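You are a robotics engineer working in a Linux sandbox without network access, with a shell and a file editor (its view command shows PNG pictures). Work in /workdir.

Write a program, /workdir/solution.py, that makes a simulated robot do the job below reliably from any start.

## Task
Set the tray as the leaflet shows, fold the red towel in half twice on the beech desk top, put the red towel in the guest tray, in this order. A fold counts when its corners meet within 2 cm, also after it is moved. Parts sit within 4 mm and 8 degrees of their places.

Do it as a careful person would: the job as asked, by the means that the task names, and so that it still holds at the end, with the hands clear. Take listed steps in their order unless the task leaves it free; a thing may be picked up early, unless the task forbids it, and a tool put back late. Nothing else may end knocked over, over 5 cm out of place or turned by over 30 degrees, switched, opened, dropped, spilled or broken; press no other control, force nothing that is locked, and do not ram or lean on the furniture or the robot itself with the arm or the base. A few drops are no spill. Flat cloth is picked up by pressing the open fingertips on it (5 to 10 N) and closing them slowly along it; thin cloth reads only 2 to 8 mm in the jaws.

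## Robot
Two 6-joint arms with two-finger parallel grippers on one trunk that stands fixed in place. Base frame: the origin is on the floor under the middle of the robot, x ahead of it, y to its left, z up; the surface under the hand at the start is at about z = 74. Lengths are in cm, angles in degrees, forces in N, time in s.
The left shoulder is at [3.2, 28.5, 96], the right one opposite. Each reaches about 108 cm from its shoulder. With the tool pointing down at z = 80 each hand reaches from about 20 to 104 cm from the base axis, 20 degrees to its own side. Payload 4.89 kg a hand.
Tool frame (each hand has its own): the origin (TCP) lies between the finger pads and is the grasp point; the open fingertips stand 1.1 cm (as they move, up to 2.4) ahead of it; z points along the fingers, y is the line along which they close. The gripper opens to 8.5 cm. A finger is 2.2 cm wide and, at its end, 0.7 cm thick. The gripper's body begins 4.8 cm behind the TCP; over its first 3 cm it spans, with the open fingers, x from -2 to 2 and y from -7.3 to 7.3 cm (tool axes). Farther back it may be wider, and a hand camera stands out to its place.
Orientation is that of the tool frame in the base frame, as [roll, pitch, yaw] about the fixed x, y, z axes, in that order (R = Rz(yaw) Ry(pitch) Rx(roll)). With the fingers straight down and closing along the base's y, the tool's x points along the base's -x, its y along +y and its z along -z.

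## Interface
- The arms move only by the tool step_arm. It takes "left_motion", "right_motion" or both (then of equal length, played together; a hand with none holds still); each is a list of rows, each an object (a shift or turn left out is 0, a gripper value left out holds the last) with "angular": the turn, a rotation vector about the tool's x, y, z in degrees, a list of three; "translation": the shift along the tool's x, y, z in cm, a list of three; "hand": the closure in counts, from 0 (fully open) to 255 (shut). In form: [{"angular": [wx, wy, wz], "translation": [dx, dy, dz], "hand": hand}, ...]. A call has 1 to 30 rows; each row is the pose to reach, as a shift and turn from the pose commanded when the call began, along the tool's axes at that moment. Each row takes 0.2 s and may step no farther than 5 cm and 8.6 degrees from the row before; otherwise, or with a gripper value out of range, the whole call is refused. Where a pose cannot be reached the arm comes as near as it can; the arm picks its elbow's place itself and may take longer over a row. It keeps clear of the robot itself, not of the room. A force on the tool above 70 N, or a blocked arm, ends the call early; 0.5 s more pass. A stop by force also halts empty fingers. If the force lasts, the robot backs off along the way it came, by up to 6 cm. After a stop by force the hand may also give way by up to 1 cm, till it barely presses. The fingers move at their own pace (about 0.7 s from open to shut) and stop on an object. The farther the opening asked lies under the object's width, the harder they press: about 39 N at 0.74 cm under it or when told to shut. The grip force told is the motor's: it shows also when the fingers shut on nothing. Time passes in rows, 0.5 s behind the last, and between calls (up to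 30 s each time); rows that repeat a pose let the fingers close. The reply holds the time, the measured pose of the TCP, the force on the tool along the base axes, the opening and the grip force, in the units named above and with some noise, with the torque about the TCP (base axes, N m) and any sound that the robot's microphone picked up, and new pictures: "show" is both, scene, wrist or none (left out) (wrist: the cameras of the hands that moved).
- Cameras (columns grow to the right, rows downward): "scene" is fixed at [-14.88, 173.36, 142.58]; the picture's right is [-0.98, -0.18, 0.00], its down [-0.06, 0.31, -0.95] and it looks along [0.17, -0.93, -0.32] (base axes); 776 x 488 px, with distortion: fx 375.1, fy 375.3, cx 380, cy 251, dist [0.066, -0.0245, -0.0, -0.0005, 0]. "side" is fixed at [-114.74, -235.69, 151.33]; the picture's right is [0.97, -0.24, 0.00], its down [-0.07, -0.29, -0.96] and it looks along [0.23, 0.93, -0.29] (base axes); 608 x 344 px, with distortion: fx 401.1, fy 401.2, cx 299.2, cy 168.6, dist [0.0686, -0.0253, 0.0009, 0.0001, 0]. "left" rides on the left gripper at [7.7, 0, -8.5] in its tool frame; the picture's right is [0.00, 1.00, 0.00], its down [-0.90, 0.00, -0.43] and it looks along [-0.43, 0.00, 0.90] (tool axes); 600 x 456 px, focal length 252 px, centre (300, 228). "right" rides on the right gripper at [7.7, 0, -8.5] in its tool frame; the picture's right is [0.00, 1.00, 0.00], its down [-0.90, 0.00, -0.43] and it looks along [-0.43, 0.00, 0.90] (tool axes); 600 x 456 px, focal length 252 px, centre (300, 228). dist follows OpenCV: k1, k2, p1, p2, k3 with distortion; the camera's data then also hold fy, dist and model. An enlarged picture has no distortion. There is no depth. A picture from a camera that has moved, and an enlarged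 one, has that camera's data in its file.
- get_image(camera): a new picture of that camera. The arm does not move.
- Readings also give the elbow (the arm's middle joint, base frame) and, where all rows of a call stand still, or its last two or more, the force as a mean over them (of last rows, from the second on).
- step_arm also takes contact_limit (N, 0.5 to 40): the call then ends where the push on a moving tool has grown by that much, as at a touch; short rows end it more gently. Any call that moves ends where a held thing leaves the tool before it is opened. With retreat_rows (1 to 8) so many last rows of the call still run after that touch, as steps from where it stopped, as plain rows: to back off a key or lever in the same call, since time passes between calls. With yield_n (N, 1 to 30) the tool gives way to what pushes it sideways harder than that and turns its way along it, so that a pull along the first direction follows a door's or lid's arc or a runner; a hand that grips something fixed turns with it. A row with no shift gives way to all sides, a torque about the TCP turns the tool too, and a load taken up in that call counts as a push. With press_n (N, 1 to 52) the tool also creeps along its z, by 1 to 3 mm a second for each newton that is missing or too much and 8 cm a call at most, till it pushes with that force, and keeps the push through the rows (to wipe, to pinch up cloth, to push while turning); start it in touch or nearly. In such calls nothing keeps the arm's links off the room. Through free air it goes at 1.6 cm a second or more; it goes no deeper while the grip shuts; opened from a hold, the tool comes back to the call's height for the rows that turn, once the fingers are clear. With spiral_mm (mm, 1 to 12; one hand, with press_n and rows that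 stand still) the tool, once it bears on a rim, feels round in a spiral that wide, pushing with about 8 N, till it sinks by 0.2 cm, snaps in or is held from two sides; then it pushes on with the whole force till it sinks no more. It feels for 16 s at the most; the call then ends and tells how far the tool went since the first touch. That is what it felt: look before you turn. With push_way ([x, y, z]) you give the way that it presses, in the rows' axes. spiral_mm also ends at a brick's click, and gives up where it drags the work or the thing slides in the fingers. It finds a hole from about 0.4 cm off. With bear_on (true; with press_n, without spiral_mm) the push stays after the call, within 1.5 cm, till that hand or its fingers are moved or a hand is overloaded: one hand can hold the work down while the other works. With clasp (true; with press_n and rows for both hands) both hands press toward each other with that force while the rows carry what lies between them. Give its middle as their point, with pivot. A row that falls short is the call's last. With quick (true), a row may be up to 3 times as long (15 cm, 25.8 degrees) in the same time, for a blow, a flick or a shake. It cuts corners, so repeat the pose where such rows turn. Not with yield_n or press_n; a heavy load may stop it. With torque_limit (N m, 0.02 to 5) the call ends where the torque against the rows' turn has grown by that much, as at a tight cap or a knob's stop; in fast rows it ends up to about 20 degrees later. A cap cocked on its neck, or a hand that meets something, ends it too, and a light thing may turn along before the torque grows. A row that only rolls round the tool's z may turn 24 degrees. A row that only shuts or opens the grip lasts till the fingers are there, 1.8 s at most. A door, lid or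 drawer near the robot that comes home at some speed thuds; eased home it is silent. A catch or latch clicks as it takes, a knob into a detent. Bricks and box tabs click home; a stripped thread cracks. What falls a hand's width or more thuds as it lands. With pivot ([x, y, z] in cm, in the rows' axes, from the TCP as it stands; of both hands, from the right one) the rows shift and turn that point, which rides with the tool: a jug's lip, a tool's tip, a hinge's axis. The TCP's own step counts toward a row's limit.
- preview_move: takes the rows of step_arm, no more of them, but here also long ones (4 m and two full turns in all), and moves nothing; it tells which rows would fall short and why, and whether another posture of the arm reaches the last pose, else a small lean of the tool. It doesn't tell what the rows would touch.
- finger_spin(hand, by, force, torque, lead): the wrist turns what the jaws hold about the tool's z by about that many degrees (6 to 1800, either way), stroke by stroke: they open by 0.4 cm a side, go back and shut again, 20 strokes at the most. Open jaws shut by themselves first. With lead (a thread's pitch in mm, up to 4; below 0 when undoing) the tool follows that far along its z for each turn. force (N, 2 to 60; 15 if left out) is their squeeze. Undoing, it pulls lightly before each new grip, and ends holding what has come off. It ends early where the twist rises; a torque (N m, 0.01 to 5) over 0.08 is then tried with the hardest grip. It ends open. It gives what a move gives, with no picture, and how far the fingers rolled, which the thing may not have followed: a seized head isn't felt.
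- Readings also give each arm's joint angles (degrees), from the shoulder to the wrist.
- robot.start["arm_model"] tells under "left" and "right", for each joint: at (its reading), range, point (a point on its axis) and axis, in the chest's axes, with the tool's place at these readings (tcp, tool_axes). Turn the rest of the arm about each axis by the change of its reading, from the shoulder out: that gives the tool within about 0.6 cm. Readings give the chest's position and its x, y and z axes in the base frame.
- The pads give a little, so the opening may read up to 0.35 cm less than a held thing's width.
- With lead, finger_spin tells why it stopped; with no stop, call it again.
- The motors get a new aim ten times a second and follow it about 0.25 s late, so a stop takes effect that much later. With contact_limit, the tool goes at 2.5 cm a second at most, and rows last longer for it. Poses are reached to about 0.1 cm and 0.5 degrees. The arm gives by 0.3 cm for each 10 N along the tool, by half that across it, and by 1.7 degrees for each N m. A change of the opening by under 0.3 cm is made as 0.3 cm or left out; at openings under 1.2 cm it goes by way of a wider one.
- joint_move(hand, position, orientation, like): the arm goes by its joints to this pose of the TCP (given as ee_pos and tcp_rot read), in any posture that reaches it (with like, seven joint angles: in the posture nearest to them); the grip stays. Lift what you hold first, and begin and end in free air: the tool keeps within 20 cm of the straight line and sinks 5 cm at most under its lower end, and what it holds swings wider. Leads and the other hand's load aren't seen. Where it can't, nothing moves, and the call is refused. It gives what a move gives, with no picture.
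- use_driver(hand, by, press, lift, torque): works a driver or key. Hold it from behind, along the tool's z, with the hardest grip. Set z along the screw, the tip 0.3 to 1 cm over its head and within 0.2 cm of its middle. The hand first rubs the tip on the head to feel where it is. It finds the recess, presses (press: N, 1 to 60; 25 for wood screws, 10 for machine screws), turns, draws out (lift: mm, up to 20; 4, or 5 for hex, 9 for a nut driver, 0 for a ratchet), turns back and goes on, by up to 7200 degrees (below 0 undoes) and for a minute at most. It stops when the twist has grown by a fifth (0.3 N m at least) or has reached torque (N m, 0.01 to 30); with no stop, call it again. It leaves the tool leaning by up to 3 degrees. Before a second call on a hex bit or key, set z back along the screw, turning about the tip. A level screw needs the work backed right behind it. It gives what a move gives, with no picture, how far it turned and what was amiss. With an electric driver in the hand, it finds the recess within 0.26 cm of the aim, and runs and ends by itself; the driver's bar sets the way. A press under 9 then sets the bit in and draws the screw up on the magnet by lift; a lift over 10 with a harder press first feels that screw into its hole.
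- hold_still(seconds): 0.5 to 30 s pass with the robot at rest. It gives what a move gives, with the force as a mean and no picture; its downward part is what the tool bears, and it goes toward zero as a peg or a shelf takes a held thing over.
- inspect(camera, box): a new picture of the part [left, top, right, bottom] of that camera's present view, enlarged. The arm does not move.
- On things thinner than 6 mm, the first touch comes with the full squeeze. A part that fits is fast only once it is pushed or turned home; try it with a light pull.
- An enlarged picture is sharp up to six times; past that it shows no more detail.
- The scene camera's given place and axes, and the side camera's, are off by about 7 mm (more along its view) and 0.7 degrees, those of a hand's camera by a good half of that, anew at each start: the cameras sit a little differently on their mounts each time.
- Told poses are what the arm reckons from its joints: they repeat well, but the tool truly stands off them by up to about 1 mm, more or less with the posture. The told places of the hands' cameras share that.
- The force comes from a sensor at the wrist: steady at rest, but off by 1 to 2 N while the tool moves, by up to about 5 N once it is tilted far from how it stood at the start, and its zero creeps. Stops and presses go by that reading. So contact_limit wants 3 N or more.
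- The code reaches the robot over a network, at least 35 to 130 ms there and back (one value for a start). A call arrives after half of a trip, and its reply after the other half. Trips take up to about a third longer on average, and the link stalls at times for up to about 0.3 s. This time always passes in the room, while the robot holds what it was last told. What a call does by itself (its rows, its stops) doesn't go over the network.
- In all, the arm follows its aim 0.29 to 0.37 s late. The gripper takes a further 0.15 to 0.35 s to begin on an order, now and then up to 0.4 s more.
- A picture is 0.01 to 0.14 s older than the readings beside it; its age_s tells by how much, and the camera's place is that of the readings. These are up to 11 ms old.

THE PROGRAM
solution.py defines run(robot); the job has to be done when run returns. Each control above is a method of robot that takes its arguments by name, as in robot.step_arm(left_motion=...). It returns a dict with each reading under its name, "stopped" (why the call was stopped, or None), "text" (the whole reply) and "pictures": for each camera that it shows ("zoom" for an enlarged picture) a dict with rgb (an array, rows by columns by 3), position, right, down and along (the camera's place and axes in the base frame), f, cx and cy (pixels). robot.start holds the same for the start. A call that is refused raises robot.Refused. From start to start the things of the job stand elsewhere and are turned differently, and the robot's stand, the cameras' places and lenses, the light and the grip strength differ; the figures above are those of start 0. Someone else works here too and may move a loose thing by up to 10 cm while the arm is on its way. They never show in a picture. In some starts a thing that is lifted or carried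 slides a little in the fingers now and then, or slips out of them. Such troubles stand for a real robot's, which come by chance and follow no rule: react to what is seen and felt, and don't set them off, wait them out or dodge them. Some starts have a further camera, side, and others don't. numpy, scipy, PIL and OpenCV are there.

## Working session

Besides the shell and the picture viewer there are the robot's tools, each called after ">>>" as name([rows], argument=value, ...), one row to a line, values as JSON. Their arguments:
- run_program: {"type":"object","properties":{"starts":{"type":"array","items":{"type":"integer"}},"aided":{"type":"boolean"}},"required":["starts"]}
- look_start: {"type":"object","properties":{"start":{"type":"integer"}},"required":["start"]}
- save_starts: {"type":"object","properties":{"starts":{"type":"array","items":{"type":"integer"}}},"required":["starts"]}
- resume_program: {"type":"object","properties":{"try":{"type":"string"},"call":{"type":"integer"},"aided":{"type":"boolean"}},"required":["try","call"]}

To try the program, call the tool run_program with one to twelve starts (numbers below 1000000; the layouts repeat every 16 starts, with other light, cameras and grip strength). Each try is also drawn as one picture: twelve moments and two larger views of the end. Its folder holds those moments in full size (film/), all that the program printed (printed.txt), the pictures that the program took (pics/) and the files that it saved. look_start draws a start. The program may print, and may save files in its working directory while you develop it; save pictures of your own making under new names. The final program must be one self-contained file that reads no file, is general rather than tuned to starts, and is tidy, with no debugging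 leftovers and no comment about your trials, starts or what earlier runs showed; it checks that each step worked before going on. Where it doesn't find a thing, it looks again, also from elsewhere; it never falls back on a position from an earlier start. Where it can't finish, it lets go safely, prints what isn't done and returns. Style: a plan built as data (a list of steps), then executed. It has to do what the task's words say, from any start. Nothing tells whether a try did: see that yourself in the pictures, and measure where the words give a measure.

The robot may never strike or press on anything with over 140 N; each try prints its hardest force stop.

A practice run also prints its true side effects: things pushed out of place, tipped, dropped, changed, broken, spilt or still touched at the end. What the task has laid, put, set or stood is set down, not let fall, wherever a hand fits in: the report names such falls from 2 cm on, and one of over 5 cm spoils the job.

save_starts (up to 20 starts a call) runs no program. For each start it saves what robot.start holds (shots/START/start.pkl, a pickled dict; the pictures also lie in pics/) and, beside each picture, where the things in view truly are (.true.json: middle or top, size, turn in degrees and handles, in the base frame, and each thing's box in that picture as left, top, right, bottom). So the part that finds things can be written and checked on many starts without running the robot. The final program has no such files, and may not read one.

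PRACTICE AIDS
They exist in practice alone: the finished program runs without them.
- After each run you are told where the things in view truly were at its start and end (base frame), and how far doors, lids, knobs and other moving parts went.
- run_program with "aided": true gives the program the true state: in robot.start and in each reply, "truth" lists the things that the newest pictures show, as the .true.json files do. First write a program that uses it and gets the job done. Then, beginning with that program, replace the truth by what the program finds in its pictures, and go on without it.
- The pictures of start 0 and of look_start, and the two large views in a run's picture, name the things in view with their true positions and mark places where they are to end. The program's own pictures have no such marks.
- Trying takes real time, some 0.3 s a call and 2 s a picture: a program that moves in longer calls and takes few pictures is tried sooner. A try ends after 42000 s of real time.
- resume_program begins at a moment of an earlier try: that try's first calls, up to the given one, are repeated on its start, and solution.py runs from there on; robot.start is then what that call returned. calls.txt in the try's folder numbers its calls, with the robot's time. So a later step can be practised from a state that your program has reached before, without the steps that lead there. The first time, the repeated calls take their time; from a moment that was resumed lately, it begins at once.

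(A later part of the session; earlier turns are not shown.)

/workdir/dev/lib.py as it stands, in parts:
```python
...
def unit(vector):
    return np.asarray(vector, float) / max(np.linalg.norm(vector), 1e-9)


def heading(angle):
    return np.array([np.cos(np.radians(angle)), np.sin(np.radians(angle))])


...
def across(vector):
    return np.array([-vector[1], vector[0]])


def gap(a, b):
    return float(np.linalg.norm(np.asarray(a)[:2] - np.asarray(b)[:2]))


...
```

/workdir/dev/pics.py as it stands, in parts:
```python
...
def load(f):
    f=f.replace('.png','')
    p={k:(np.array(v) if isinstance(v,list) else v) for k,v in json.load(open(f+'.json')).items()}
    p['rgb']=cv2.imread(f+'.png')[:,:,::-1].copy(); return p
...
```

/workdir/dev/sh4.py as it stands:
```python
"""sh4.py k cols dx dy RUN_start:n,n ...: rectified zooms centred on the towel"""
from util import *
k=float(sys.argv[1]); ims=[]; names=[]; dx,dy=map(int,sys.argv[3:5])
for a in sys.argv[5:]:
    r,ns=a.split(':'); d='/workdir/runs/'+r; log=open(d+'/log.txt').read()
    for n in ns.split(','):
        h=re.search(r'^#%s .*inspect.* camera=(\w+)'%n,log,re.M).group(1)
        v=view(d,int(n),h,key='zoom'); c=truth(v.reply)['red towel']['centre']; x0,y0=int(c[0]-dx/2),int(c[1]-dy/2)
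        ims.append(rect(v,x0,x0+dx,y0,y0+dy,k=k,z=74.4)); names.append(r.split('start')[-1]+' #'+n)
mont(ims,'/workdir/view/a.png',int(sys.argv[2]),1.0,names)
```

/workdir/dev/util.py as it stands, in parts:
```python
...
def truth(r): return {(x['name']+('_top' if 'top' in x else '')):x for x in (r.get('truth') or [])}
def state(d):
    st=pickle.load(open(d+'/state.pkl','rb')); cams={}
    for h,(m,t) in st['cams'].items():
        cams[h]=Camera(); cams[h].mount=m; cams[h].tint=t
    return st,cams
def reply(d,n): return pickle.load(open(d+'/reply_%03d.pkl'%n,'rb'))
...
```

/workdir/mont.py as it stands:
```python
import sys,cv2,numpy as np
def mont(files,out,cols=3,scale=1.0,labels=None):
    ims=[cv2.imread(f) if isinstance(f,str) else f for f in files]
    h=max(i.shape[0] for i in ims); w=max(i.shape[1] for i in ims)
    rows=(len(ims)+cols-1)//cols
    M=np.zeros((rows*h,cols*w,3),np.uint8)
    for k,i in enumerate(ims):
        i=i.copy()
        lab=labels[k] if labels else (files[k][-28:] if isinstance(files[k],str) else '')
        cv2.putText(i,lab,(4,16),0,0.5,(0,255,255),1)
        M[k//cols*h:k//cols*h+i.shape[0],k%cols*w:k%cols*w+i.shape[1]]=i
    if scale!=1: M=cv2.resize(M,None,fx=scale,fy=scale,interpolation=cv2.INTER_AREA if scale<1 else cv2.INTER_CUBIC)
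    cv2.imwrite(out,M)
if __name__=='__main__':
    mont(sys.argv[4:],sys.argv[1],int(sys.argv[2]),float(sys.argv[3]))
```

View /workdir/view/a.png

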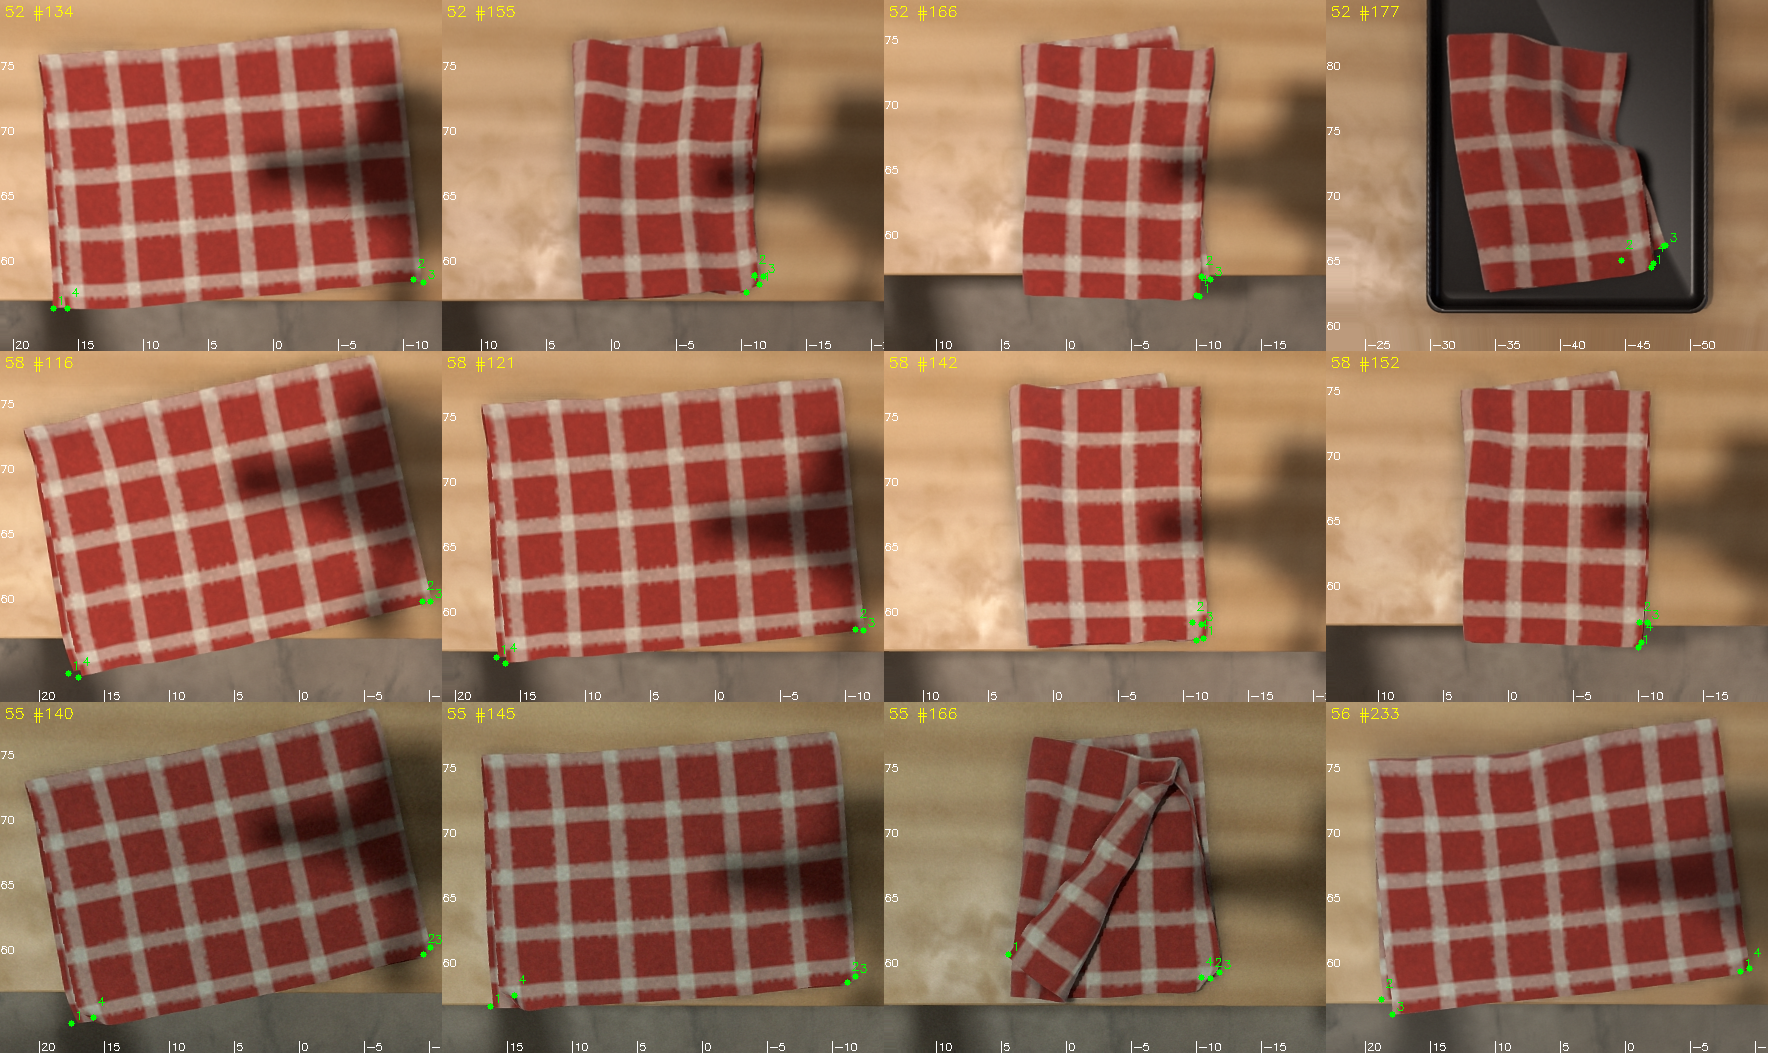

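```bash
cd /workdir/dev && python - <<'E'
from util import *
import pickle, json
for s in (52,53,55,56,57,58):
    d='/workdir/runs/035_start%d'%s
    st=pickle.load(open(d+'/state.pkl','rb')); print(s,st['front'],st['desk'])
r=reply('/workdir/runs/035_start52',134)
for k,v in truth(r).items(): print(k,v)
for f in glob.glob('/workdir/shots/4/pics/*scene*.true.json')+glob.glob('/workdir/shots/4/*scene*.true.json'):
    print(open(f).read()[:2500])
E
tail -30 /workdir/runs/035_start52/printed.txt
```

```text
52 57.25 73.99170000000001
53 57.25 73.9772
55 57.25 73.9581
56 57.25 73.96180000000001
57 57.25 73.96360000000001
58 57.25 73.9563
clay cup {'name': 'clay cup', 'centre': [92.1, -45.0, 78.1], 'size': [5.8, 5.8, 7.2], 'yaw': 10.0, 'tilt': 0, 'foot_top_z': [74.5, 81.7]}
tea strainer {'name': 'tea strainer', 'centre': [92.1, -45.0, 80.1], 'size': [5.8, 5.8, 4.9], 'yaw': -146.0, 'tilt': 0, 'foot_top_z': [77.7, 82.6]}
clay lid {'name': 'clay lid', 'centre': [92.2, -44.9, 83.4], 'size': [5.8, 5.8, 3.0], 'yaw': 168.0, 'tilt': 0, 'foot_top_z': [81.9, 84.9]}
sugar pot {'name': 'sugar pot', 'centre': [92.1, -35.5, 77.3], 'size': [4.4, 4.4, 5.6], 'yaw': -144.0, 'tilt': 0, 'foot_top_z': [74.5, 80.1]}
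red towel {'name': 'red towel', 'centre': [66.6, 3.4, 74.2], 'corners': [[58.3, -11.6, 74.2], [77.9, -9.5, 74.1], [75.5, 17.8, 75.0], [56.3, 16.9, 74.5]], 'top_z': 75.0, 'own_corners': [[56.3, 16.9, 74.5], [58.5, -10.8, 74.1], [58.3, -11.6, 74.2], [56.3, 15.8, 74.5]], 'lies_open': 0.52}
beech desk top_top {'name': 'beech desk top', 'top': [87.8, -6.0, 74.0], 'size': [119.0, 61.0], 'yaw': -90.0}
guest tray_top {'name': 'guest tray', 'top': [74.0, -40.5, 74.5], 'size': [19.8, 24.4], 'yaw': -90.0}
{"time_s": 0.0, "things": [{"name": "clay cup", "centre": [89.7, -16.5, 77.6], "size": [5.8, 5.8, 7.2], "yaw": 9.0, "tilt": 0, "foot_top_z": [74.0, 81.2], "box": [212, 231, 230, 251]}, {"name": "tea strainer", "centre": [76.1, -21.7, 76.4], "size": [5.8, 5.8, 4.9], "yaw": -131.0, "tilt": 0, "foot_top_z": [74.0, 78.9], "box": [248, 222, 262, 238]}, {"name": "clay lid", "centre": [64.5, -9.7, 75.5], "size": [5.8, 5.8, 3.0], "yaw": 168.0, "tilt": 0, "foot_top_z": [74.0, 77.0], "box": [277, 244, 292, 255]}, {"name": "sugar pot", "centre": [78.2, -13.1, 76.8], "size": [4.4, 4.4, 5.6], "yaw": -149.0, "tilt": 0, "foot_top_z": [74.0, 79.6], "box": [245, 240, 256, 253]}, {"name": "red towel", "centre": [78.2, 17.2, 75.7], "corners": [[81.3, 8.8, 75.4], [90.1, 25.5, 74.1], [73.6, 33.5, 74.1], [70.6, 8.0, 76.7]], "top_z": 80.3, "own_corners": [[71.7, 15.4, 74.1], [76.5, 7.5, 74.1], [88.8, 26.4, 74.1], [73.6, 33.5, 74.1]], "lies_open": 0.36, "box": [215, 279, 277, 342]}, {"name": "beech desk top", "top": [87.8, -6.0, 74.0], "size": [119.0, 61.0], "yaw": -90.0}, {"name": "guest tray", "top": [74.0, -40.5, 74.5], "size": [19.8, 24.4], "yaw": -90.0}, {"name": "guest tray", "centre": [79.6, -40.5, 75.0], "size": [21.0, 37.0, 2.0], "yaw": -90.0, "tilt": 0, "foot_top_z": [74.0, 76.0], "box": [205,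 187, 290, 227]}]}
once more: the clay cup is not where it was
once more: the right hand was stopped: stopped in row 4 (right hand): the held thing left the tool; the commanded pose is now the measured one
```

```bash
cd /workdir && sed -n '/STEP fold it in half$/,$p' runs/035_start52/log.txt | cut -c1-260 | head -90
```

```text
STEP fold it in half
#118 1565s step_arm t=290.2 | l15 [85.57, 6.13, 76.9] [179.9, -0.1, 176.5] F[0.4, 0.0, 0.0] o5.05 | r15 [61.53, 7.59, 76.99] [-179.7, 1.5, 176.5] F[-0.3, 0.5, 0.8] o5.05 show=wrist
   touch left [85.5  6. ] changed 0.01
   touch right [61.6  7.7] changed 0.01
#119 1579s step_arm t=292.0 | l4 [85.58, 6.18, 76.29] [179.9, 0.1, 176.5] F[-1.7, 0.3, 8.9] o5.09 | r4 [61.56, 7.61, 76.24] [-179.9, 1.5, 176.5] F[-1.6, -0.6, 6.7] o5.09 press_n=7.0
#120 1654s step_arm t=297.7 | l5 [85.6, 6.11, 76.64] [-180.0, 0.2, 176.2] F[0.0, -1.0, 6.6] o0.23 | r5 [61.59, 7.67, 76.6] [179.8, 1.7, 176.1] F[-0.4, 1.2, 5.6] o0.23 press_n=7.0
#121 1674s step_arm t=299.1 | l3 [85.56, 6.14, 79.17] [179.9, 0.0, 176.2] F[0.5, 0.0, -0.2] o0.23 | r3 [61.56, 7.58, 79.24] [179.9, 1.5, 176.1] F[0.0, 0.1, -0.6] o0.23 show=wrist
      towel [[86.5, -11.7, 74.1], [58.8, -9.9, 74.3], [60.7, 25.3, 74.1], [88.2, 23.3, 74.1]] 0.9 78.3
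   pinched [0.23, 0.23]
#122 1710s step_arm t=301.4 | l8 [85.41, 6.16, 95.82] [-179.3, 1.5, 176.2] F[0.9, -0.5, 0.1] o0.23 | r8 [61.69, 7.67, 95.89] [-179.8, 3.7, 176.1] F[-0.6, -0.6, -0.3] o0.23 show=wrist
      towel [[87.6, 4.3, 75.2], [60.1, 7.1, 75.2], [59.7, 7.6, 75.3], [86.7, 8.0, 75.4]] 0.08 95.0
#123 1728s step_arm t=302.8 | l5 [85.88, 6.12, 95.76] [-179.3, 1.3, 176.2] F[-1.5, 0.1, 0.2] o0.23 | r5 [61.17, 7.68, 95.87] [-179.8, 3.8, 176.1] F[2.3, -0.6, -0.5] o0.23 contact_limit=3.0 STOP stopped in row 4 (left hand): the force on the tool changed by as 
   stretched to 24.7
#124 1783s step_arm t=307.2 | l18 [45.49, 13.35, 97.21] [-179.7, -0.8, -78.1] F[0.5, 0.2, 0.2] o0.23 | r18 [50.51, -10.09, 97.5] [-180.0, 0.2, -78.2] F[-0.7, 0.0, 0.2] o0.23 show=wrist
      towel [[46.2, 15.5, 76.6], [51.1, -11.7, 76.8], [49.7, -12.6, 76.9], [43.6, 13.7, 76.8]] 0.07 96.6
#125 1824s step_arm t=311.2 | l16 [72.02, 18.99, 77.21] [-179.7, -0.7, -78.1] F[-0.2, 0.1, 0.7] o0.23 | r16 [76.88, -4.45, 77.1] [179.9, 0.2, -78.2] F[-0.6, 0.2, 0.9] o0.23 show=wrist
      towel [[54.1, 17.7, 73.8], [59.7, -9.6, 74.1], [59.6, -10.4, 74.2], [54.3, 16.6, 73.9]] 0.5 76.3
#126 1839s step_arm t=313.6 | l2 [72.02, 18.99, 77.21] [-179.7, -0.7, -78.1] F[-0.1, 0.1, 0.2] o4.03 | r2 [76.87, -4.45, 77.09] [179.9, 0.2, -78.2] F[-0.5, 0.1, 0.5] o4.03 
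#127 1844s step_arm t=315.3 | l5 [71.99, 19.01, 86.16] [-179.6, -0.8, -78.1] F[0.7, 0.0, -0.2] o4.03 | r5 [76.87, -4.44, 86.11] [179.9, 0.2, -78.2] F[-0.6, 0.2, 0.3] o4.03 
#128 1854s step_arm t=319.2 | l16 [61.99, 42.02, 102.05] [180.0, 0.2, 180.0] F[0.0, 0.1, -0.1] o8.47 | r16 [68.27, 6.12, 111.95] [-179.7, -0.1, -179.9] F[-0.7, 0.2, 0.9] o8.51 show=wrist
      towel [[54.1, 17.6, 73.8], [59.6, -9.6, 74.1], [59.6, -10.4, 74.2], [54.2, 16.6, 73.8]] 0.52 75.5
#129 1855s inspect camera=right box=[167, 34, 419, 225]
   TRUTH [[54.1,17.6,73.8],[59.6,-9.6,74.1],[59.6,-10.4,74.2],[54.2,16.6,73.8]] sides 27.8 27.5 / 1.0 0.8 diag 28.5 26.8 all 28.54
   halved? share 0.524 [65.8  5.5] [20.44 27.54] 11.7 [19.24 19.88] 28.26 [0.4 0.7 0.8 0.3]
STEP fold it in half again
   overhang 4.24
   slide [73.8  7.2] [ 0.7 -3.2] -4.7
#130 1864s step_arm t=322.2 | r10 [73.85, 7.24, 76.35] [179.9, -0.1, -168.2] F[-0.7, 0.2, 0.5] o7.52 show=wrist
   touch right [73.8  7.2] changed 0.01
#131 1881s step_arm t=323.8 | r4 [73.86, 7.26, 75.62] [179.9, 0.0, -168.2] F[-1.8, -0.6, 8.1] o7.60 press_n=7.0
#132 1899s step_arm t=326.0 | r6 [74.54, 4.07, 75.63] [179.9, 0.2, -172.8] F[-1.3, 2.3, 6.3] o7.60 press_n=6.0
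#133 1910s step_arm t=328.7 | l10 [61.99, 41.98, 102.04] [180.0, 0.2, -179.9] F[0.1, -0.5, 0.3] o8.47 | r10 [66.48, 3.02, 112.03] [-179.9, -0.3, -180.0] F[-0.4, 0.5, 0.2] o8.51 show=wrist
      towel [[56.3, 16.9, 74.5], [58.5, -10.8, 74.1], [58.3, -11.6, 74.2], [56.3, 15.8, 74.5]] 0.52 75.0
#134 1911s inspect camera=right box=[191, 60, 414, 230]
   TRUTH [[56.3,16.9,74.5],[58.5,-10.8,74.1],[58.3,-11.6,74.2],[56.3,15.8,74.5]] sides 27.8 27.5 / 1.1 0.8 diag 28.6 26.7 all 28.57
   overhang 1.90
#135 1925s step_arm t=333.7 | r20 [50.4, 14.45, 75.1] [-105.2, 0.0, -85.1] F[2.3, -3.3, -4.0] o5.51 
#136 1930s step_arm t=335.2 | r4 [55.5, 14.94, 75.15] [-105.2, 0.0, -85.2] F[2.1, -2.4, -4.4] o5.51 show=wrist
#137 1934s step_arm t=336.8 | r4 [55.11, 14.89, 76.78] [-105.2, 0.0, -85.1] F[2.1, -3.1, -4.1] o5.51 show=wrist
#138 1949s step_arm t=339.5 | r10 [54.47, 14.78, 75.05] [-105.0, -0.2, -85.2] F[2.3, -3.3, -4.1] o1.33 
#139 1961s step_arm t=341.3 | r2 [54.48, 14.78, 75.06] [-105.0, -0.2, -85.2] F[2.6, -3.2, -3.2] o0.23 show=wrist
      towel [[56.3, 16.9, 74.5], [58.5, -10.8, 74.1], [58.3, -11.6, 74.2], [56.2, 15.8, 74.6]] 0.52 75.0
   clamped [0.23]
#140 1986s step_arm t=344.2 | l11 [72.03, 16.06, 77.1] [178.0, 0.0, -175.3] F[0.0, 0.0, 1.0] o3.99 show=wrist
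      towel [[56.3, 16.9, 74.5], [58.5, -10.8, 74.1], [58.3, -11.6, 74.2], [56.2, 15.9, 74.6]] 0.52 75.0
   touch left [72.  16.2] changed 0.03
#141 2001s step_arm t=345.9 | l4 [72.04, 16.13, 76.54] [178.2, 0.1, -175.3] F[-0.7, 0.0, 7.0] o4.03 press_n=7.0
#142 2026s step_arm t=348.0 | l7 [72.2, 14.89, 76.68] [178.0, 0.2, -175.2] F[-1.6, 1.3, 6.4] o1.25 press_n=7.0
#143 2053s step_arm t=350.1 | l2 [72.2, 14.79, 76.67] [178.0, 0.2, -175.0] F[-2.3, -1.1, 7.0] o0.30 press_n=7.0
#144 2101s step_arm t=353.7 | l14 [72.66, 4.13, 84.93] [179.8, -0.3, -175.5] F[-1.1, 0.3, 0.2] o0.23 | r14 [55.27, 2.57, 85.39] [-179.9, 67.7, -175.1] F[3.7, -2.5, -4.1] o0.23 show=wrist
      towel [[58.1, 2.8, 86.4], [58.9, -11.0, 74.1], [58.8, -11.7, 74.2], [57.3, 2.7, 85.3]] 0.31 86.4
#145 2150s step_arm t=357.2 | l14 [73.17, -6.54, 77.86] [-179.8, -0.1, -175.4] F[-2.0, -0.1, 4.2] o0.23 | r14 [56.31, -9.68, 76.45] [119.9, 0.0, 94.6] F[4.6, -1.8, -2.4] o0.23 show=wrist
      towel [[58.8, -11.3, 75.1], [59.0, -11.0, 74.1], [58.8, -11.6, 74.3], [58.0, -10.2, 75.4]] 0.24 77.2
#146 2172s step_arm t=359.0 | l5 [73.32, -8.06, 77.97] [-179.9, -0.3, -175.3] F[0.0, 0.6, 0.6] o3.04 
#147 2202s step_arm t=360.9 | l6 [73.42, -9.58, 83.96] [-179.9, -0.2, -175.3] F[-0.2, 0.0, 0.3] o3.04 show=wrist
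      towel [[58.7, -11.4, 75.1], [58.8, -11.0, 74.1], [58.7, -11.7, 74.3], [57.9, -10.2, 75.4]] 0.26 76.1
#148 2223s step_arm t=362.9 | l6 [73.63, -2.98, 77.64] [179.9, 0.1, -175.3] F[0.5, 0.5, 1.0] o3.04 
#149 2238s step_arm t=364.4 | l4 [73.66, -2.99, 77.04] [179.9, 0.1, -175.3] F[0.2, 0.5, 0.1] o3.04 press_n=5.0 bear_on=True show=wrist
#150 2253s step_arm t=366.0 | l4 [73.67, -3.0, 76.75] [-180.0, 0.1, -175.3] F[-1.6, 0.5, 6.2] o3.08 press_n=5.0 bear_on=True show=wrist
      towel [[58.6, -11.4, 75.1], [58.8, -11.0, 74.1], [58.7, -11.7, 74.3], [57.9, -10.2, 75.5]] 0.26 76.1
#151 2276s step_arm t=368.1 | r7 [57.39, -9.62, 78.06] [120.0, 0.2, 94.7] F[1.5, -2.4, -3.8] o4.03 show=wrist
      towel [[58.3, -11.5, 75.1], [58.8, -11.0, 74.1], [58.7, -11.7, 74.3], [58.0, -10.3, 75.7]] 0.26 76.1
#152 2306s step_arm t=371.0 | r10 [50.97, -10.14, 89.08] [119.9, 0.2, 94.7] F[2.3, -2.4, -3.8] o3.99 show=wrist
      towel [[58.1, -11.4, 74.3], [58.8, -11.0, 74.1], [58.7, -11.7, 74.3], [57.5, -10.4, 74.3]] 0.27 75.9
#153 2316s step_arm t=372.7 | l5 [73.63, -3.01, 85.57] [179.9, 0.1, -175.3] F[0.0, 0.1, -0.2] o3.04 
#154 2326s step_arm t=376.7 | l16 [61.96, 42.0, 102.13] [-179.8, 0.0, -179.7] F[0.5, 0.1, 0.3] o8.51 | r16 [65.99, -3.89, 112.01] [179.7, -0.1, -179.9] F[-0.6, 0.5, 0.1] o8.51 show=wrist
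#155 2327s inspect camera=right box=[191, 68, 406, 232]
   TRUTH [[58.1,-11.4,74.3],[58.8,-11.0,74.1],[58.7,-11.7,74.3],[57.5,-10.4,74.3]] sides 0.8 1.8 / 1.2 0.7 diag 0.7 1.4 all 1.77
   quartered? share 0.259 [66.6 -4.1] [20.38 13.29] -0.4 19.5 13.25 [ 0.3 -0.1  1.3  0.2]
STEP lay it in the tray
   overhang -0.49
   slide [68.8  0.2] [-3.2 -0. ] -1.6
#156 2340s step_arm t=380.8 | r16 [68.79, 0.17, 76.42] [180.0, 0.1, -90.4] F[-1.0, 0.0, 1.2] o7.52 show=wrist
      towel [[58.0, -11.3, 74.3], [58.8, -11.0, 74.1], [58.7, -11.6, 74.3], [57.5, -10.4, 74.3]] 0.26 75.9
   touch right [68.8  0.2] changed 0.04
#157 2354s step_arm t=382.5 | r4 [68.79, 0.18, 76.01] [-179.9, 0.2, -90.4] F[-1.2, 0.4, 4.2] o7.56 press_n=7.0
#158 2366s step_arm t=384.0 | r4 [68.82, 0.2, 75.96] [180.0, 0.2, -90.4] F[-1.4, 0.3, 6.4] o7.60 press_n=7.0
#159 2385s step_arm t=385.7 | r5 [65.76, 0.17, 75.85] [-179.8, 0.1, -92.1] F[1.3, 0.0, 5.8] o7.60 press_n=6.0
#160 2403s step_arm t=389.7 | l16 [61.95, 41.93, 102.14] [-179.9, -0.1, 179.8] F[0.8, 0.2, 0.6] o8.51 | r16 [63.24, -4.01, 112.09] [-179.6, -0.3, 179.8] F[-0.7, 0.8, 0.4] o8.51 show=wrist
      towel [[54.9, -10.9, 74.4], [56.3, -10.9, 74.1], [56.2, -11.5, 74.3], [54.9, -10.4, 74.2]] 0.27 75.8
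#161 2404s inspect camera=right box=[198, 70, 412, 233]
   TRUTH [[54.9,-10.9,74.4],[56.3,-10.9,74.1],[56.2,-11.5,74.3],[54.9,-10.4,74.2]] sides 1.4 1.7 / 0.5 0.6 diag 1.4 1.5 all 1.71
   overhang 3.76
   slide [66.3  0.5] [1. 0.] -1.0
#162 2416s step_arm t=393.9 | r16 [66.21, 0.56, 76.51] [179.9, -0.1, -91.1] F[-0.5, 0.1, 0.6] o7.52 show=wrist
   touch right [66.3  0.5] changed 0.03
#163 2431s step_arm t=395.5 | r4 [66.23, 0.54, 75.92] [-179.9, 0.0, -91.2] F[-0.9, -0.1, 4.8] o7.56 press_n=7.0
#164 2444s step_arm t=396.8 | r3 [67.14, 0.6, 75.87] [180.0, 0.1, -91.7] F[-2.6, 0.4, 5.4] o7.60 press_n=6.0
#165 2457s step_arm t=400.8 | l16 [61.95, 41.93, 102.14] [-179.9, -0.1, 179.8] F[0.4, -0.1, 0.8] o8.51 | r16 [64.91, -3.83, 112.13] [-179.9, 0.1, 179.8] F[-0.5, 0.4, 0.5] o8.47 show=wrist
      towel [[55.2, -10.3, 74.4], [56.7, -10.4, 74.1], [56.5, -11.1, 74.3], [55.3, -10.0, 74.3]] 0.27 75.8
```

```bash
cd /workdir/dev && cat > f1.py <<'E'
"""f1.py RUN_start...: fold-1 pinch places against the true middle line, and what came of it"""
from util import *
for a in sys.argv[1:]:
    L=open('/workdir/runs/%s/log.txt'%a).read().split('\n'); C=None; i=0
    for i,l in enumerate(L):
        if 'TRUTH' in l: C=np.array(eval(l.split()[1])); n=L[i-1].split()[0]
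        if l.strip()=='STEP fold it in half':
            T=[np.array([float(x) for x in re.search(r'\[(.*)\]',m).group(1).split()]) for m in L[i:i+5] if 'touch' in m]
            if len(T)<2: continue
            far=np.argsort(-C[:,0])[:2]; near=np.argsort(C[:,0])[:2]; out=[]
            for p,e in zip(T,(far,near)):
                u=unit(C[e[0],:2]-C[e[1],:2]); u*=np.sign(u[1]); m=C[e,:2].mean(0)
                out.append('off %+.2f in %.2f len %.1f'%((p-m)@u,abs((p-m)@across(u)),gap(*C[e])))
            j=next((j for j in range(i,len(L)) if 'TRUTH' in L[j]),None)
            if j is None: continue
            D=np.array(eval(L[j].split()[1])); 
            # the half that lay at +y ends uppermost
            res=[]
            for e in (far,near):
                up,lo=sorted(e,key=lambda k:-C[k,1]); d=D[up,:2]-D[lo,:2]
                res.append('%+.1f %+.1f'%(d@heading(12),d@heading(102)))
            print(a,n,'far:',out[0],'| near:',out[1],'| upper-lower (away,left): L',res[0],' R',res[1],'| diag %.1f %.1f'%(gap(C[0],C[2]),gap(C[1],C[3])),'xL',D[far,0].round(1), L[j-1].split()[0])
E
python f1.py 035_start52 035_start53 035_start55 035_start56 035_start57 035_start58
```

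```text
035_start52 #117 far: off +0.20 in 1.91 len 39.3 | near: off +0.10 in 1.80 len 39.7 | upper-lower (away,left): L -0.1 -1.0  R -0.2 -0.8 | diag 48.6 47.8 xL [54.2 54.1] #129
035_start53 #142 far: off -0.43 in 2.04 len 38.6 | near: off +0.01 in 1.10 len 39.8 | upper-lower (away,left): L -1.4 +0.8  R -0.3 +0.5 | diag 48.4 46.5 xL [54.  55.5] #155
035_start55 #128 far: off +0.72 in 1.32 len 38.1 | near: off +0.34 in 1.37 len 39.4 | upper-lower (away,left): L +0.0 -1.7  R +0.4 -0.6 | diag 47.5 46.5 xL [54.3 54.7] #140
035_start56 #103 far: off +0.17 in 2.05 len 39.0 | near: off +0.31 in 1.30 len 39.2 | upper-lower (away,left): L +0.1 -0.6  R -0.1 -0.1 | diag 47.7 47.6 xL [54.4 54.2] #115
035_start56 #214 far: off -0.44 in 1.08 len 38.6 | near: off +0.45 in 1.44 len 39.2 | upper-lower (away,left): L -1.4 -0.6  R +0.1 -0.7 | diag 48.0 46.6 xL [54.8 56. ] #226
035_start56 #312 far: off -0.20 in 1.59 len 38.1 | near: off +0.59 in 1.36 len 39.1 | upper-lower (away,left): L -1.2 +0.1  R +0.2 +0.7 | diag 47.8 46.0 xL [54.3 55.5] #324
035_start57 #103 far: off -0.23 in 1.41 len 39.3 | near: off +0.22 in 1.51 len 39.5 | upper-lower (away,left): L -0.9 -0.6  R -0.4 -0.3 | diag 47.8 47.7 xL [54.8 54.1] #115
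035_start57 #191 far: off -0.43 in 1.62 len 38.2 | near: off +0.05 in 1.05 len 39.5 | upper-lower (away,left): L -1.6 +0.1  R -1.3 +0.5 | diag 47.2 46.8 xL [56.  54.4] #203
035_start57 #322 far: off -0.45 in 1.74 len 38.6 | near: off +0.34 in 1.09 len 39.4 | upper-lower (away,left): L -0.6 +0.6  R -0.1 +1.0 | diag 48.3 46.2 xL [54.3 55. ] #334
035_start58 #104 far: off -0.16 in 1.95 len 39.2 | near: off +0.07 in 1.35 len 39.6 | upper-lower (away,left): L -0.4 -0.6  R -0.1 -0.6 | diag 48.0 48.0 xL [54.2 53.9] #116
```

```bash
cd /workdir/dev && python sh4.py 11 4 34 44 035_start53:142 035_start55:128 035_start56:214,312 035_start57:191,322 035_start58:104 035_start52:117; for s in 53:142 55:128 56:214 56:312 57:191 57:322 58:104 52:117; do grep -A1 "^#${s#*:} " ../runs/035_start${s%:*}/log.txt | grep TRUTH; done
```

```text
   TRUTH [[60.0,-14.0,74.2],[86.7,-12.6,75.1],[87.2,26.0,74.4],[60.4,25.8,74.1]] sides 26.8 26.8 / 39.8 38.6 diag 48.4 46.6 all 48.37
   TRUTH [[87.4,-13.0,74.1],[60.8,-14.3,74.2],[59.1,25.1,74.3],[85.5,25.1,75.1]] sides 26.6 26.4 / 38.2 39.4 diag 47.5 46.5 all 47.46
   TRUTH [[58.8,-13.4,74.3],[85.6,-13.2,76.0],[87.0,25.4,74.2],[60.1,25.8,74.1]] sides 26.9 26.9 / 39.2 38.7 diag 48.0 46.6 all 47.97
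   TRUTH [[58.7,-12.8,74.6],[85.5,-12.9,75.9],[87.9,25.1,74.4],[61.3,26.2,75.0]] sides 26.8 26.6 / 39.1 38.1 diag 47.8 46.0 all 47.84
   TRUTH [[61.0,-14.9,74.1],[88.3,-13.5,75.1],[86.7,24.7,75.8],[61.1,24.6,74.4]] sides 27.4 25.6 / 39.5 38.2 diag 47.2 46.8 all 47.24
   TRUTH [[87.5,25.7,74.1],[61.1,25.8,75.7],[59.5,-13.6,74.4],[86.4,-12.9,75.2]] sides 26.4 26.9 / 38.6 39.5 diag 48.3 46.2 all 48.26
   TRUTH [[88.1,-13.5,74.3],[60.7,-14.3,74.1],[59.8,25.3,74.4],[87.2,25.7,74.1]] sides 27.4 27.4 / 39.2 39.6 diag 48.0 48.0 all 48.02
   TRUTH [[86.4,-13.9,74.1],[58.7,-12.1,74.4],[60.9,27.5,74.1],[88.4,25.3,74.1]] sides 27.8 27.6 / 39.3 39.7 diag 48.6 47.8 all 48.62
```

View /workdir/view/a.png

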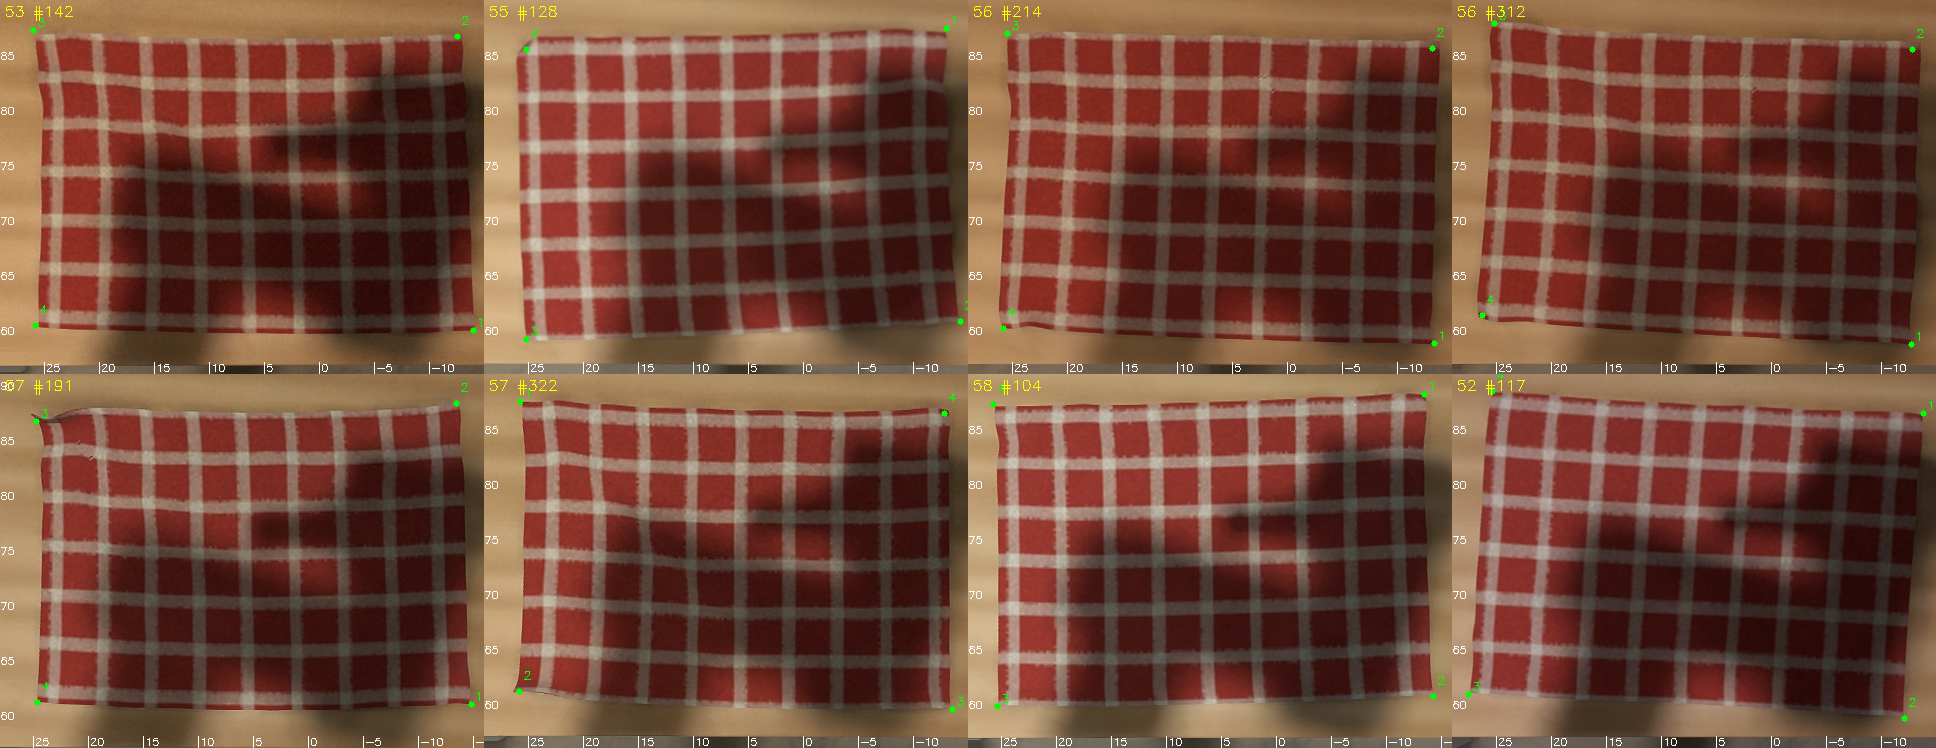

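```bash
cd /workdir && for s in 53 55; do echo == $s; sed -n '/STEP spread/,/STEP fold it in half again/p' runs/035_start$s/log.txt | grep -E "TRUTH|towel \[|STEP|pinched|clamped|touch|stretched|SETBACK" | sed -E 's/ sides.*//; s/, /,/g; s/  +/ /g' | cut -c1-110 | head -62; done
```

```text
== 53
STEP spread the towel out
 TRUTH [[73.5,22.8,74.1],[80.5,15.5,74.1],[90.8,37.2,74.1],[75.0,34.7,75.5]]
 towel [[73.0,24.1,74.1],[80.6,15.8,74.1],[90.8,37.2,74.1],[75.0,34.7,75.5]] 0.33 79.6
 touch left [74. 20.3] changed 0.02
 towel [[73.5,21.9,76.0],[80.2,16.7,74.1],[91.0,37.2,74.1],[74.9,34.2,75.1]] 0.31 82.9
 pinched [0.71]
 towel [[73.2,-4.8,117.4],[69.4,-5.9,105.0],[72.9,-10.8,89.8],[77.1,-15.4,99.6]] 0.1 124.5
 towel [[74.9,32.6,74.8],[72.3,19.4,74.1],[70.8,0.2,74.1],[78.1,5.8,74.1]] 0.29 82.1
 towel [[74.9,32.7,74.8],[72.3,19.5,74.1],[70.8,0.2,74.1],[78.1,5.9,74.1]] 0.29 82.1
 TRUTH [[74.9,32.7,74.8],[72.3,19.5,74.1],[70.8,0.2,74.1],[78.1,5.9,74.1]]
 touch right [71.6 3.4] changed 0.01
 towel [[74.9,32.7,74.8],[72.3,19.5,74.1],[70.7,0.0,77.9],[78.2,5.6,74.1]] 0.27 82.1
 pinched [0.24]
 towel [[85.9,20.5,97.2],[84.5,17.7,84.9],[85.2,-11.6,99.9],[92.1,3.2,82.6]] 0.19 104.0
 stretched to 40.1
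 towel [[66.2,26.5,74.1],[78.5,16.6,74.1],[65.2,-17.2,76.3],[81.2,1.9,74.1]] 0.38 79.8
 towel [[67.9,27.5,75.9],[78.7,17.4,74.1],[66.6,-12.7,75.1],[81.0,2.6,74.1]] 0.46 78.7
 TRUTH [[67.9,27.5,75.9],[78.7,17.4,74.1],[66.6,-12.7,75.1],[81.0,2.6,74.1]]
 touch left [ 65. -10.5] changed 0.02
 towel [[67.0,27.6,76.9],[78.7,17.3,74.1],[66.2,-12.7,78.4],[80.8,2.3,74.1]] 0.44 79.3
 pinched [0.36]
 towel [[69.8,4.4,79.2],[69.6,12.0,90.4],[72.2,14.3,120.8],[74.9,12.1,98.6]] 0.09 121.6
 towel [[69.4,-11.4,75.3],[71.5,5.6,74.1],[74.0,34.4,78.3],[68.8,15.1,74.2]] 0.38 79.2
 towel [[69.4,-11.3,75.3],[71.5,5.7,74.1],[74.0,34.4,78.3],[68.7,15.1,74.2]] 0.38 79.2
 TRUTH [[69.4,-11.3,75.3],[71.5,5.7,74.1],[74.0,34.4,78.3],[68.7,15.1,74.2]]
 touch right [70.7 -8.5] changed 0.01
 towel [[69.8,-10.9,80.6],[71.5,5.7,74.1],[74.0,34.4,78.3],[68.8,15.1,74.2]] 0.34 80.6
 pinched [0.27]
 towel [[85.5,-16.4,102.7],[84.6,-1.2,80.8],[85.1,28.2,100.8],[83.9,13.6,80.9]] 0.21 102.7
 stretched to 44.0
 towel [[65.4,-18.3,79.0],[79.0,-1.4,74.1],[65.1,30.0,77.0],[81.7,12.7,74.1]] 0.48 79.0
 towel [[62.4,-17.4,74.1],[79.1,-1.0,74.1],[65.2,30.3,75.5],[81.8,12.9,74.1]] 0.52 76.4
 TRUTH [[62.4,-17.4,74.1],[79.1,-1.0,74.1],[65.2,30.3,75.5],[81.8,12.9,74.1]]
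 towel [[62.4,-17.4,74.1],[78.7,-0.9,74.1],[65.2,30.3,75.5],[81.8,12.9,74.1]] 0.52 76.4
 touch left [65. 27.4] changed 0.02
 touch right [76.9 -3.2] changed 0.02
 towel [[66.1,-17.9,75.7],[77.9,-2.5,74.1],[65.0,30.1,78.3],[81.5,14.0,74.1]] 0.52 79.3
 pinched [0.32,0.24]
 towel [[68.6,-15.4,83.8],[67.4,-10.3,99.6],[68.3,23.3,103.8],[63.5,22.2,82.4]] 0.22 104.7
 stretched to 34.7
 towel [[52.3,-16.0,83.3],[53.2,-10.7,98.7],[54.1,24.8,103.7],[50.0,22.3,81.9]] 0.17 104.5
 towel [[68.2,-18.2,74.2],[84.5,-9.6,74.1],[86.2,24.8,76.7],[62.1,20.8,74.5]] 0.75 77.6
 towel [[68.3,-18.2,74.2],[85.5,-9.2,74.1],[87.5,24.4,74.4],[62.1,20.7,74.5]] 0.81 76.7
 TRUTH [[68.3,-18.2,74.2],[85.5,-9.2,74.1],[87.5,24.4,74.4],[62.1,20.7,74.5]]
STEP smooth its corners
 touch left [66.5 18. ] changed 0.01
 touch right [ 72.1 -13.9] changed 0.01
 towel [[55.3,-13.9,73.1],[78.6,-9.0,74.1],[82.1,25.8,74.2],[55.4,25.3,74.2]] 0.94 75.2
 towel [[55.2,-13.8,72.9],[78.6,-9.0,74.1],[82.0,25.9,74.1],[55.2,25.2,73.9]] 0.93 75.2
 towel [[54.9,-13.6,74.6],[78.6,-9.0,74.1],[82.0,25.9,74.1],[55.2,25.1,74.8]] 0.94 75.2
 towel [[55.0,-13.5,74.8],[78.6,-9.0,74.1],[82.0,25.9,74.1],[55.2,25.0,74.8]] 0.95 75.2
 clamped [0.2,0.15]
 towel [[64.2,-13.5,103.6],[64.8,-11.4,76.8],[64.5,26.2,75.9],[64.1,25.0,103.5]] 0.14 103.6
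 stretched to 39.2
 towel [[52.0,-14.0,104.0],[51.5,-11.6,77.2],[53.3,26.0,76.1],[52.0,25.5,103.8]] 0.1 104.0
 towel [[84.4,-14.1,76.5],[59.9,-11.9,74.1],[59.4,26.3,74.5],[84.5,25.6,76.4]] 0.95 76.5
 towel [[86.9,-13.9,74.4],[60.2,-11.9,74.1],[59.6,26.2,74.5],[87.0,25.7,74.1]] 1.0 75.4
 TRUTH [[86.9,-13.9,74.4],[60.2,-11.9,74.1],[59.6,26.2,74.5],[87.0,25.7,74.1]]
 touch left [64.2 22.6] changed 0.01
 touch right [64.5 -9.8] changed 0.02
 towel [[82.2,-14.3,74.4],[55.3,-12.3,73.8],[55.1,25.9,73.1],[82.4,25.3,74.1]] 1.0 75.1
 towel [[82.1,-14.3,74.4],[55.3,-12.2,73.8],[55.1,25.9,73.1],[82.3,25.3,74.1]] 1.0 75.1
== 55
STEP spread the towel out
 TRUTH [[68.5,29.3,74.4],[75.3,21.2,74.1],[89.0,43.5,74.1],[72.0,47.5,74.1]]
 towel [[68.5,29.3,74.4],[75.3,21.2,74.1],[88.4,44.0,74.1],[72.0,47.5,74.1]] 0.37 82.1
 touch left [89.4 41.8] changed 0.03
 towel [[68.4,29.4,74.4],[75.3,21.2,74.1],[89.0,43.0,75.7],[74.4,48.4,74.1]] 0.36 82.1
 pinched [0.33]
 towel [[72.8,-22.4,82.3],[74.2,-17.5,86.7],[72.5,-10.5,117.6],[66.1,-16.5,105.4]] 0.09 122.1
 towel [[74.8,-6.1,74.1],[77.6,4.4,74.1],[73.6,32.5,74.8],[68.6,18.6,74.1]] 0.29 79.1
 towel [[74.9,-6.1,74.1],[77.6,4.4,74.1],[73.7,32.5,74.9],[68.6,18.6,74.1]] 0.29 79.2
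 TRUTH [[74.9,-6.1,74.1],[77.6,4.4,74.1],[73.7,32.5,74.9],[68.6,18.6,74.1]]
 touch right [76.1 -3. ] changed 0.03
 towel [[75.6,-4.4,76.4],[77.7,4.4,74.1],[73.7,32.5,74.9],[68.6,18.6,74.1]] 0.26 81.8
 pinched [0.35]
 towel [[84.2,-12.2,98.7],[82.0,-8.1,84.1],[85.0,23.6,97.2],[83.3,14.9,86.2]] 0.19 104.0
 stretched to 39.9
 towel [[64.2,-14.7,74.8],[80.0,-7.7,74.1],[66.7,25.9,74.1],[75.4,14.7,75.2]] 0.38 79.5
 towel [[66.0,-14.3,74.1],[80.0,-7.7,74.1],[66.3,26.1,74.1],[75.4,14.7,75.2]] 0.5 77.3
 TRUTH [[66.0,-14.3,74.1],[80.0,-7.7,74.1],[66.3,26.1,74.1],[75.4,14.7,75.2]]
 touch left [64.6 25.1] changed 0.04
 towel [[60.1,-14.2,74.3],[80.0,-7.3,74.1],[64.5,25.6,76.8],[75.5,15.4,75.2]] 0.51 80.6
 pinched [0.44]
 towel [[66.0,-14.7,83.3],[74.0,-22.3,89.1],[72.2,-10.8,119.4],[73.7,-15.9,107.5]] 0.12 123.3
 towel [[64.0,-3.7,74.1],[80.9,3.2,74.2],[74.3,32.6,76.6],[73.4,19.3,75.1]] 0.41 80.4
 towel [[64.0,-3.7,74.1],[80.9,3.3,74.2],[74.3,32.6,76.7],[73.4,19.3,75.1]] 0.41 80.4
 TRUTH [[64.0,-3.7,74.1],[80.9,3.3,74.2],[74.3,32.6,76.7],[73.4,19.3,75.1]]
 touch right [65.6 -3.2] changed 0.01
 towel [[64.6,-4.1,77.0],[80.9,3.3,74.2],[74.3,32.6,76.7],[73.4,19.3,75.2]] 0.37 80.5
 pinched [0.29]
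 towel [[85.3,-13.0,99.1],[87.5,-4.5,79.9],[85.3,24.1,99.1],[86.0,16.5,87.4]] 0.21 102.9
 stretched to 39.7
 towel [[65.3,-15.0,75.3],[85.9,-4.0,74.1],[65.3,26.1,75.3],[76.3,14.7,75.2]] 0.49 79.1
 towel [[64.7,-15.1,74.1],[85.8,-3.9,74.1],[66.2,26.5,74.1],[76.3,14.9,75.2]] 0.57 77.7
 TRUTH [[64.7,-15.1,74.1],[85.8,-3.9,74.1],[66.2,26.5,74.1],[76.3,14.9,75.2]]
 touch left [64.1 25.4] changed 0.06
 touch right [83. -3.2] changed 0.02
 towel [[65.9,-16.8,74.9],[85.4,-3.6,78.2],[64.4,25.7,76.9],[76.3,15.7,75.3]] 0.52 80.6
 pinched [1.17,0.29]
 towel [[66.4,-9.7,79.6],[68.3,-10.6,103.7],[66.5,21.7,101.5],[63.0,21.1,87.2]] 0.22 105.9
 stretched to 36.0
 towel [[50.6,-9.7,79.4],[54.3,-13.0,103.7],[52.5,23.9,101.4],[50.0,22.9,87.1]] 0.15 105.8
 towel [[61.6,-12.1,74.7],[86.4,-13.0,76.8],[84.5,23.8,74.5],[68.9,24.6,74.1]] 0.74 78.9
 towel [[61.6,-12.0,74.6],[88.0,-13.6,74.1],[85.6,22.9,74.1],[68.9,24.6,74.1]] 0.81 77.4
 TRUTH [[61.6,-12.0,74.6],[88.0,-13.6,74.1],[85.6,22.9,74.1],[68.9,24.6,74.1]]
STEP smooth its corners
 touch left [71.2 21.8] changed 0.01
 touch right [66.2 -9.1] changed 0.02
 towel [[55.2,-13.2,73.7],[82.0,-12.6,74.1],[82.3,25.1,74.1],[56.7,24.3,73.9]] 0.96 74.7
 towel [[55.2,-13.1,73.7],[82.0,-12.6,74.1],[82.3,25.1,74.1],[56.5,24.9,72.8]] 0.96 74.7
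 towel [[55.2,-13.1,74.6],[82.0,-12.6,74.1],[82.3,25.1,74.1],[56.1,24.9,73.4]] 0.97 74.7
 towel [[55.3,-13.1,74.7],[82.0,-12.6,74.1],[82.3,25.1,74.1],[56.7,24.7,74.3]] 0.96 75.1
 clamped [0.15,0.15]
 towel [[64.2,-13.0,103.4],[66.5,-13.3,76.7],[67.0,24.8,75.8],[64.4,24.7,101.8]] 0.13 103.8
 stretched to 37.7
 towel [[52.1,-13.3,103.7],[52.6,-13.4,76.8],[53.7,24.9,76.0],[52.2,25.0,102.2]] 0.1 103.9
 towel [[84.5,-13.4,76.3],[60.7,-14.3,74.2],[58.9,25.1,74.3],[84.7,25.1,74.7]] 0.94 76.7
 towel [[87.0,-13.1,75.0],[60.8,-14.3,74.2],[59.1,25.1,74.3],[85.1,25.0,75.0]] 0.99 75.2
 towel [[87.4,-13.0,74.1],[60.8,-14.3,74.2],[59.1,25.1,74.3],[85.5,25.1,75.1]] 0.99 75.1
 TRUTH [[87.4,-13.0,74.1],[60.8,-14.3,74.2],[59.1,25.1,74.3],[85.5,25.1,75.1]]
STEP fold it in half
 touch left [85.1 6.7] changed 0.00
 touch right [61.3 5.8] changed 0.02
 towel [[87.6,-10.7,74.1],[60.3,-12.0,74.2],[59.1,23.0,74.3],[85.3,23.3,75.1]] 0.9 78.4
```

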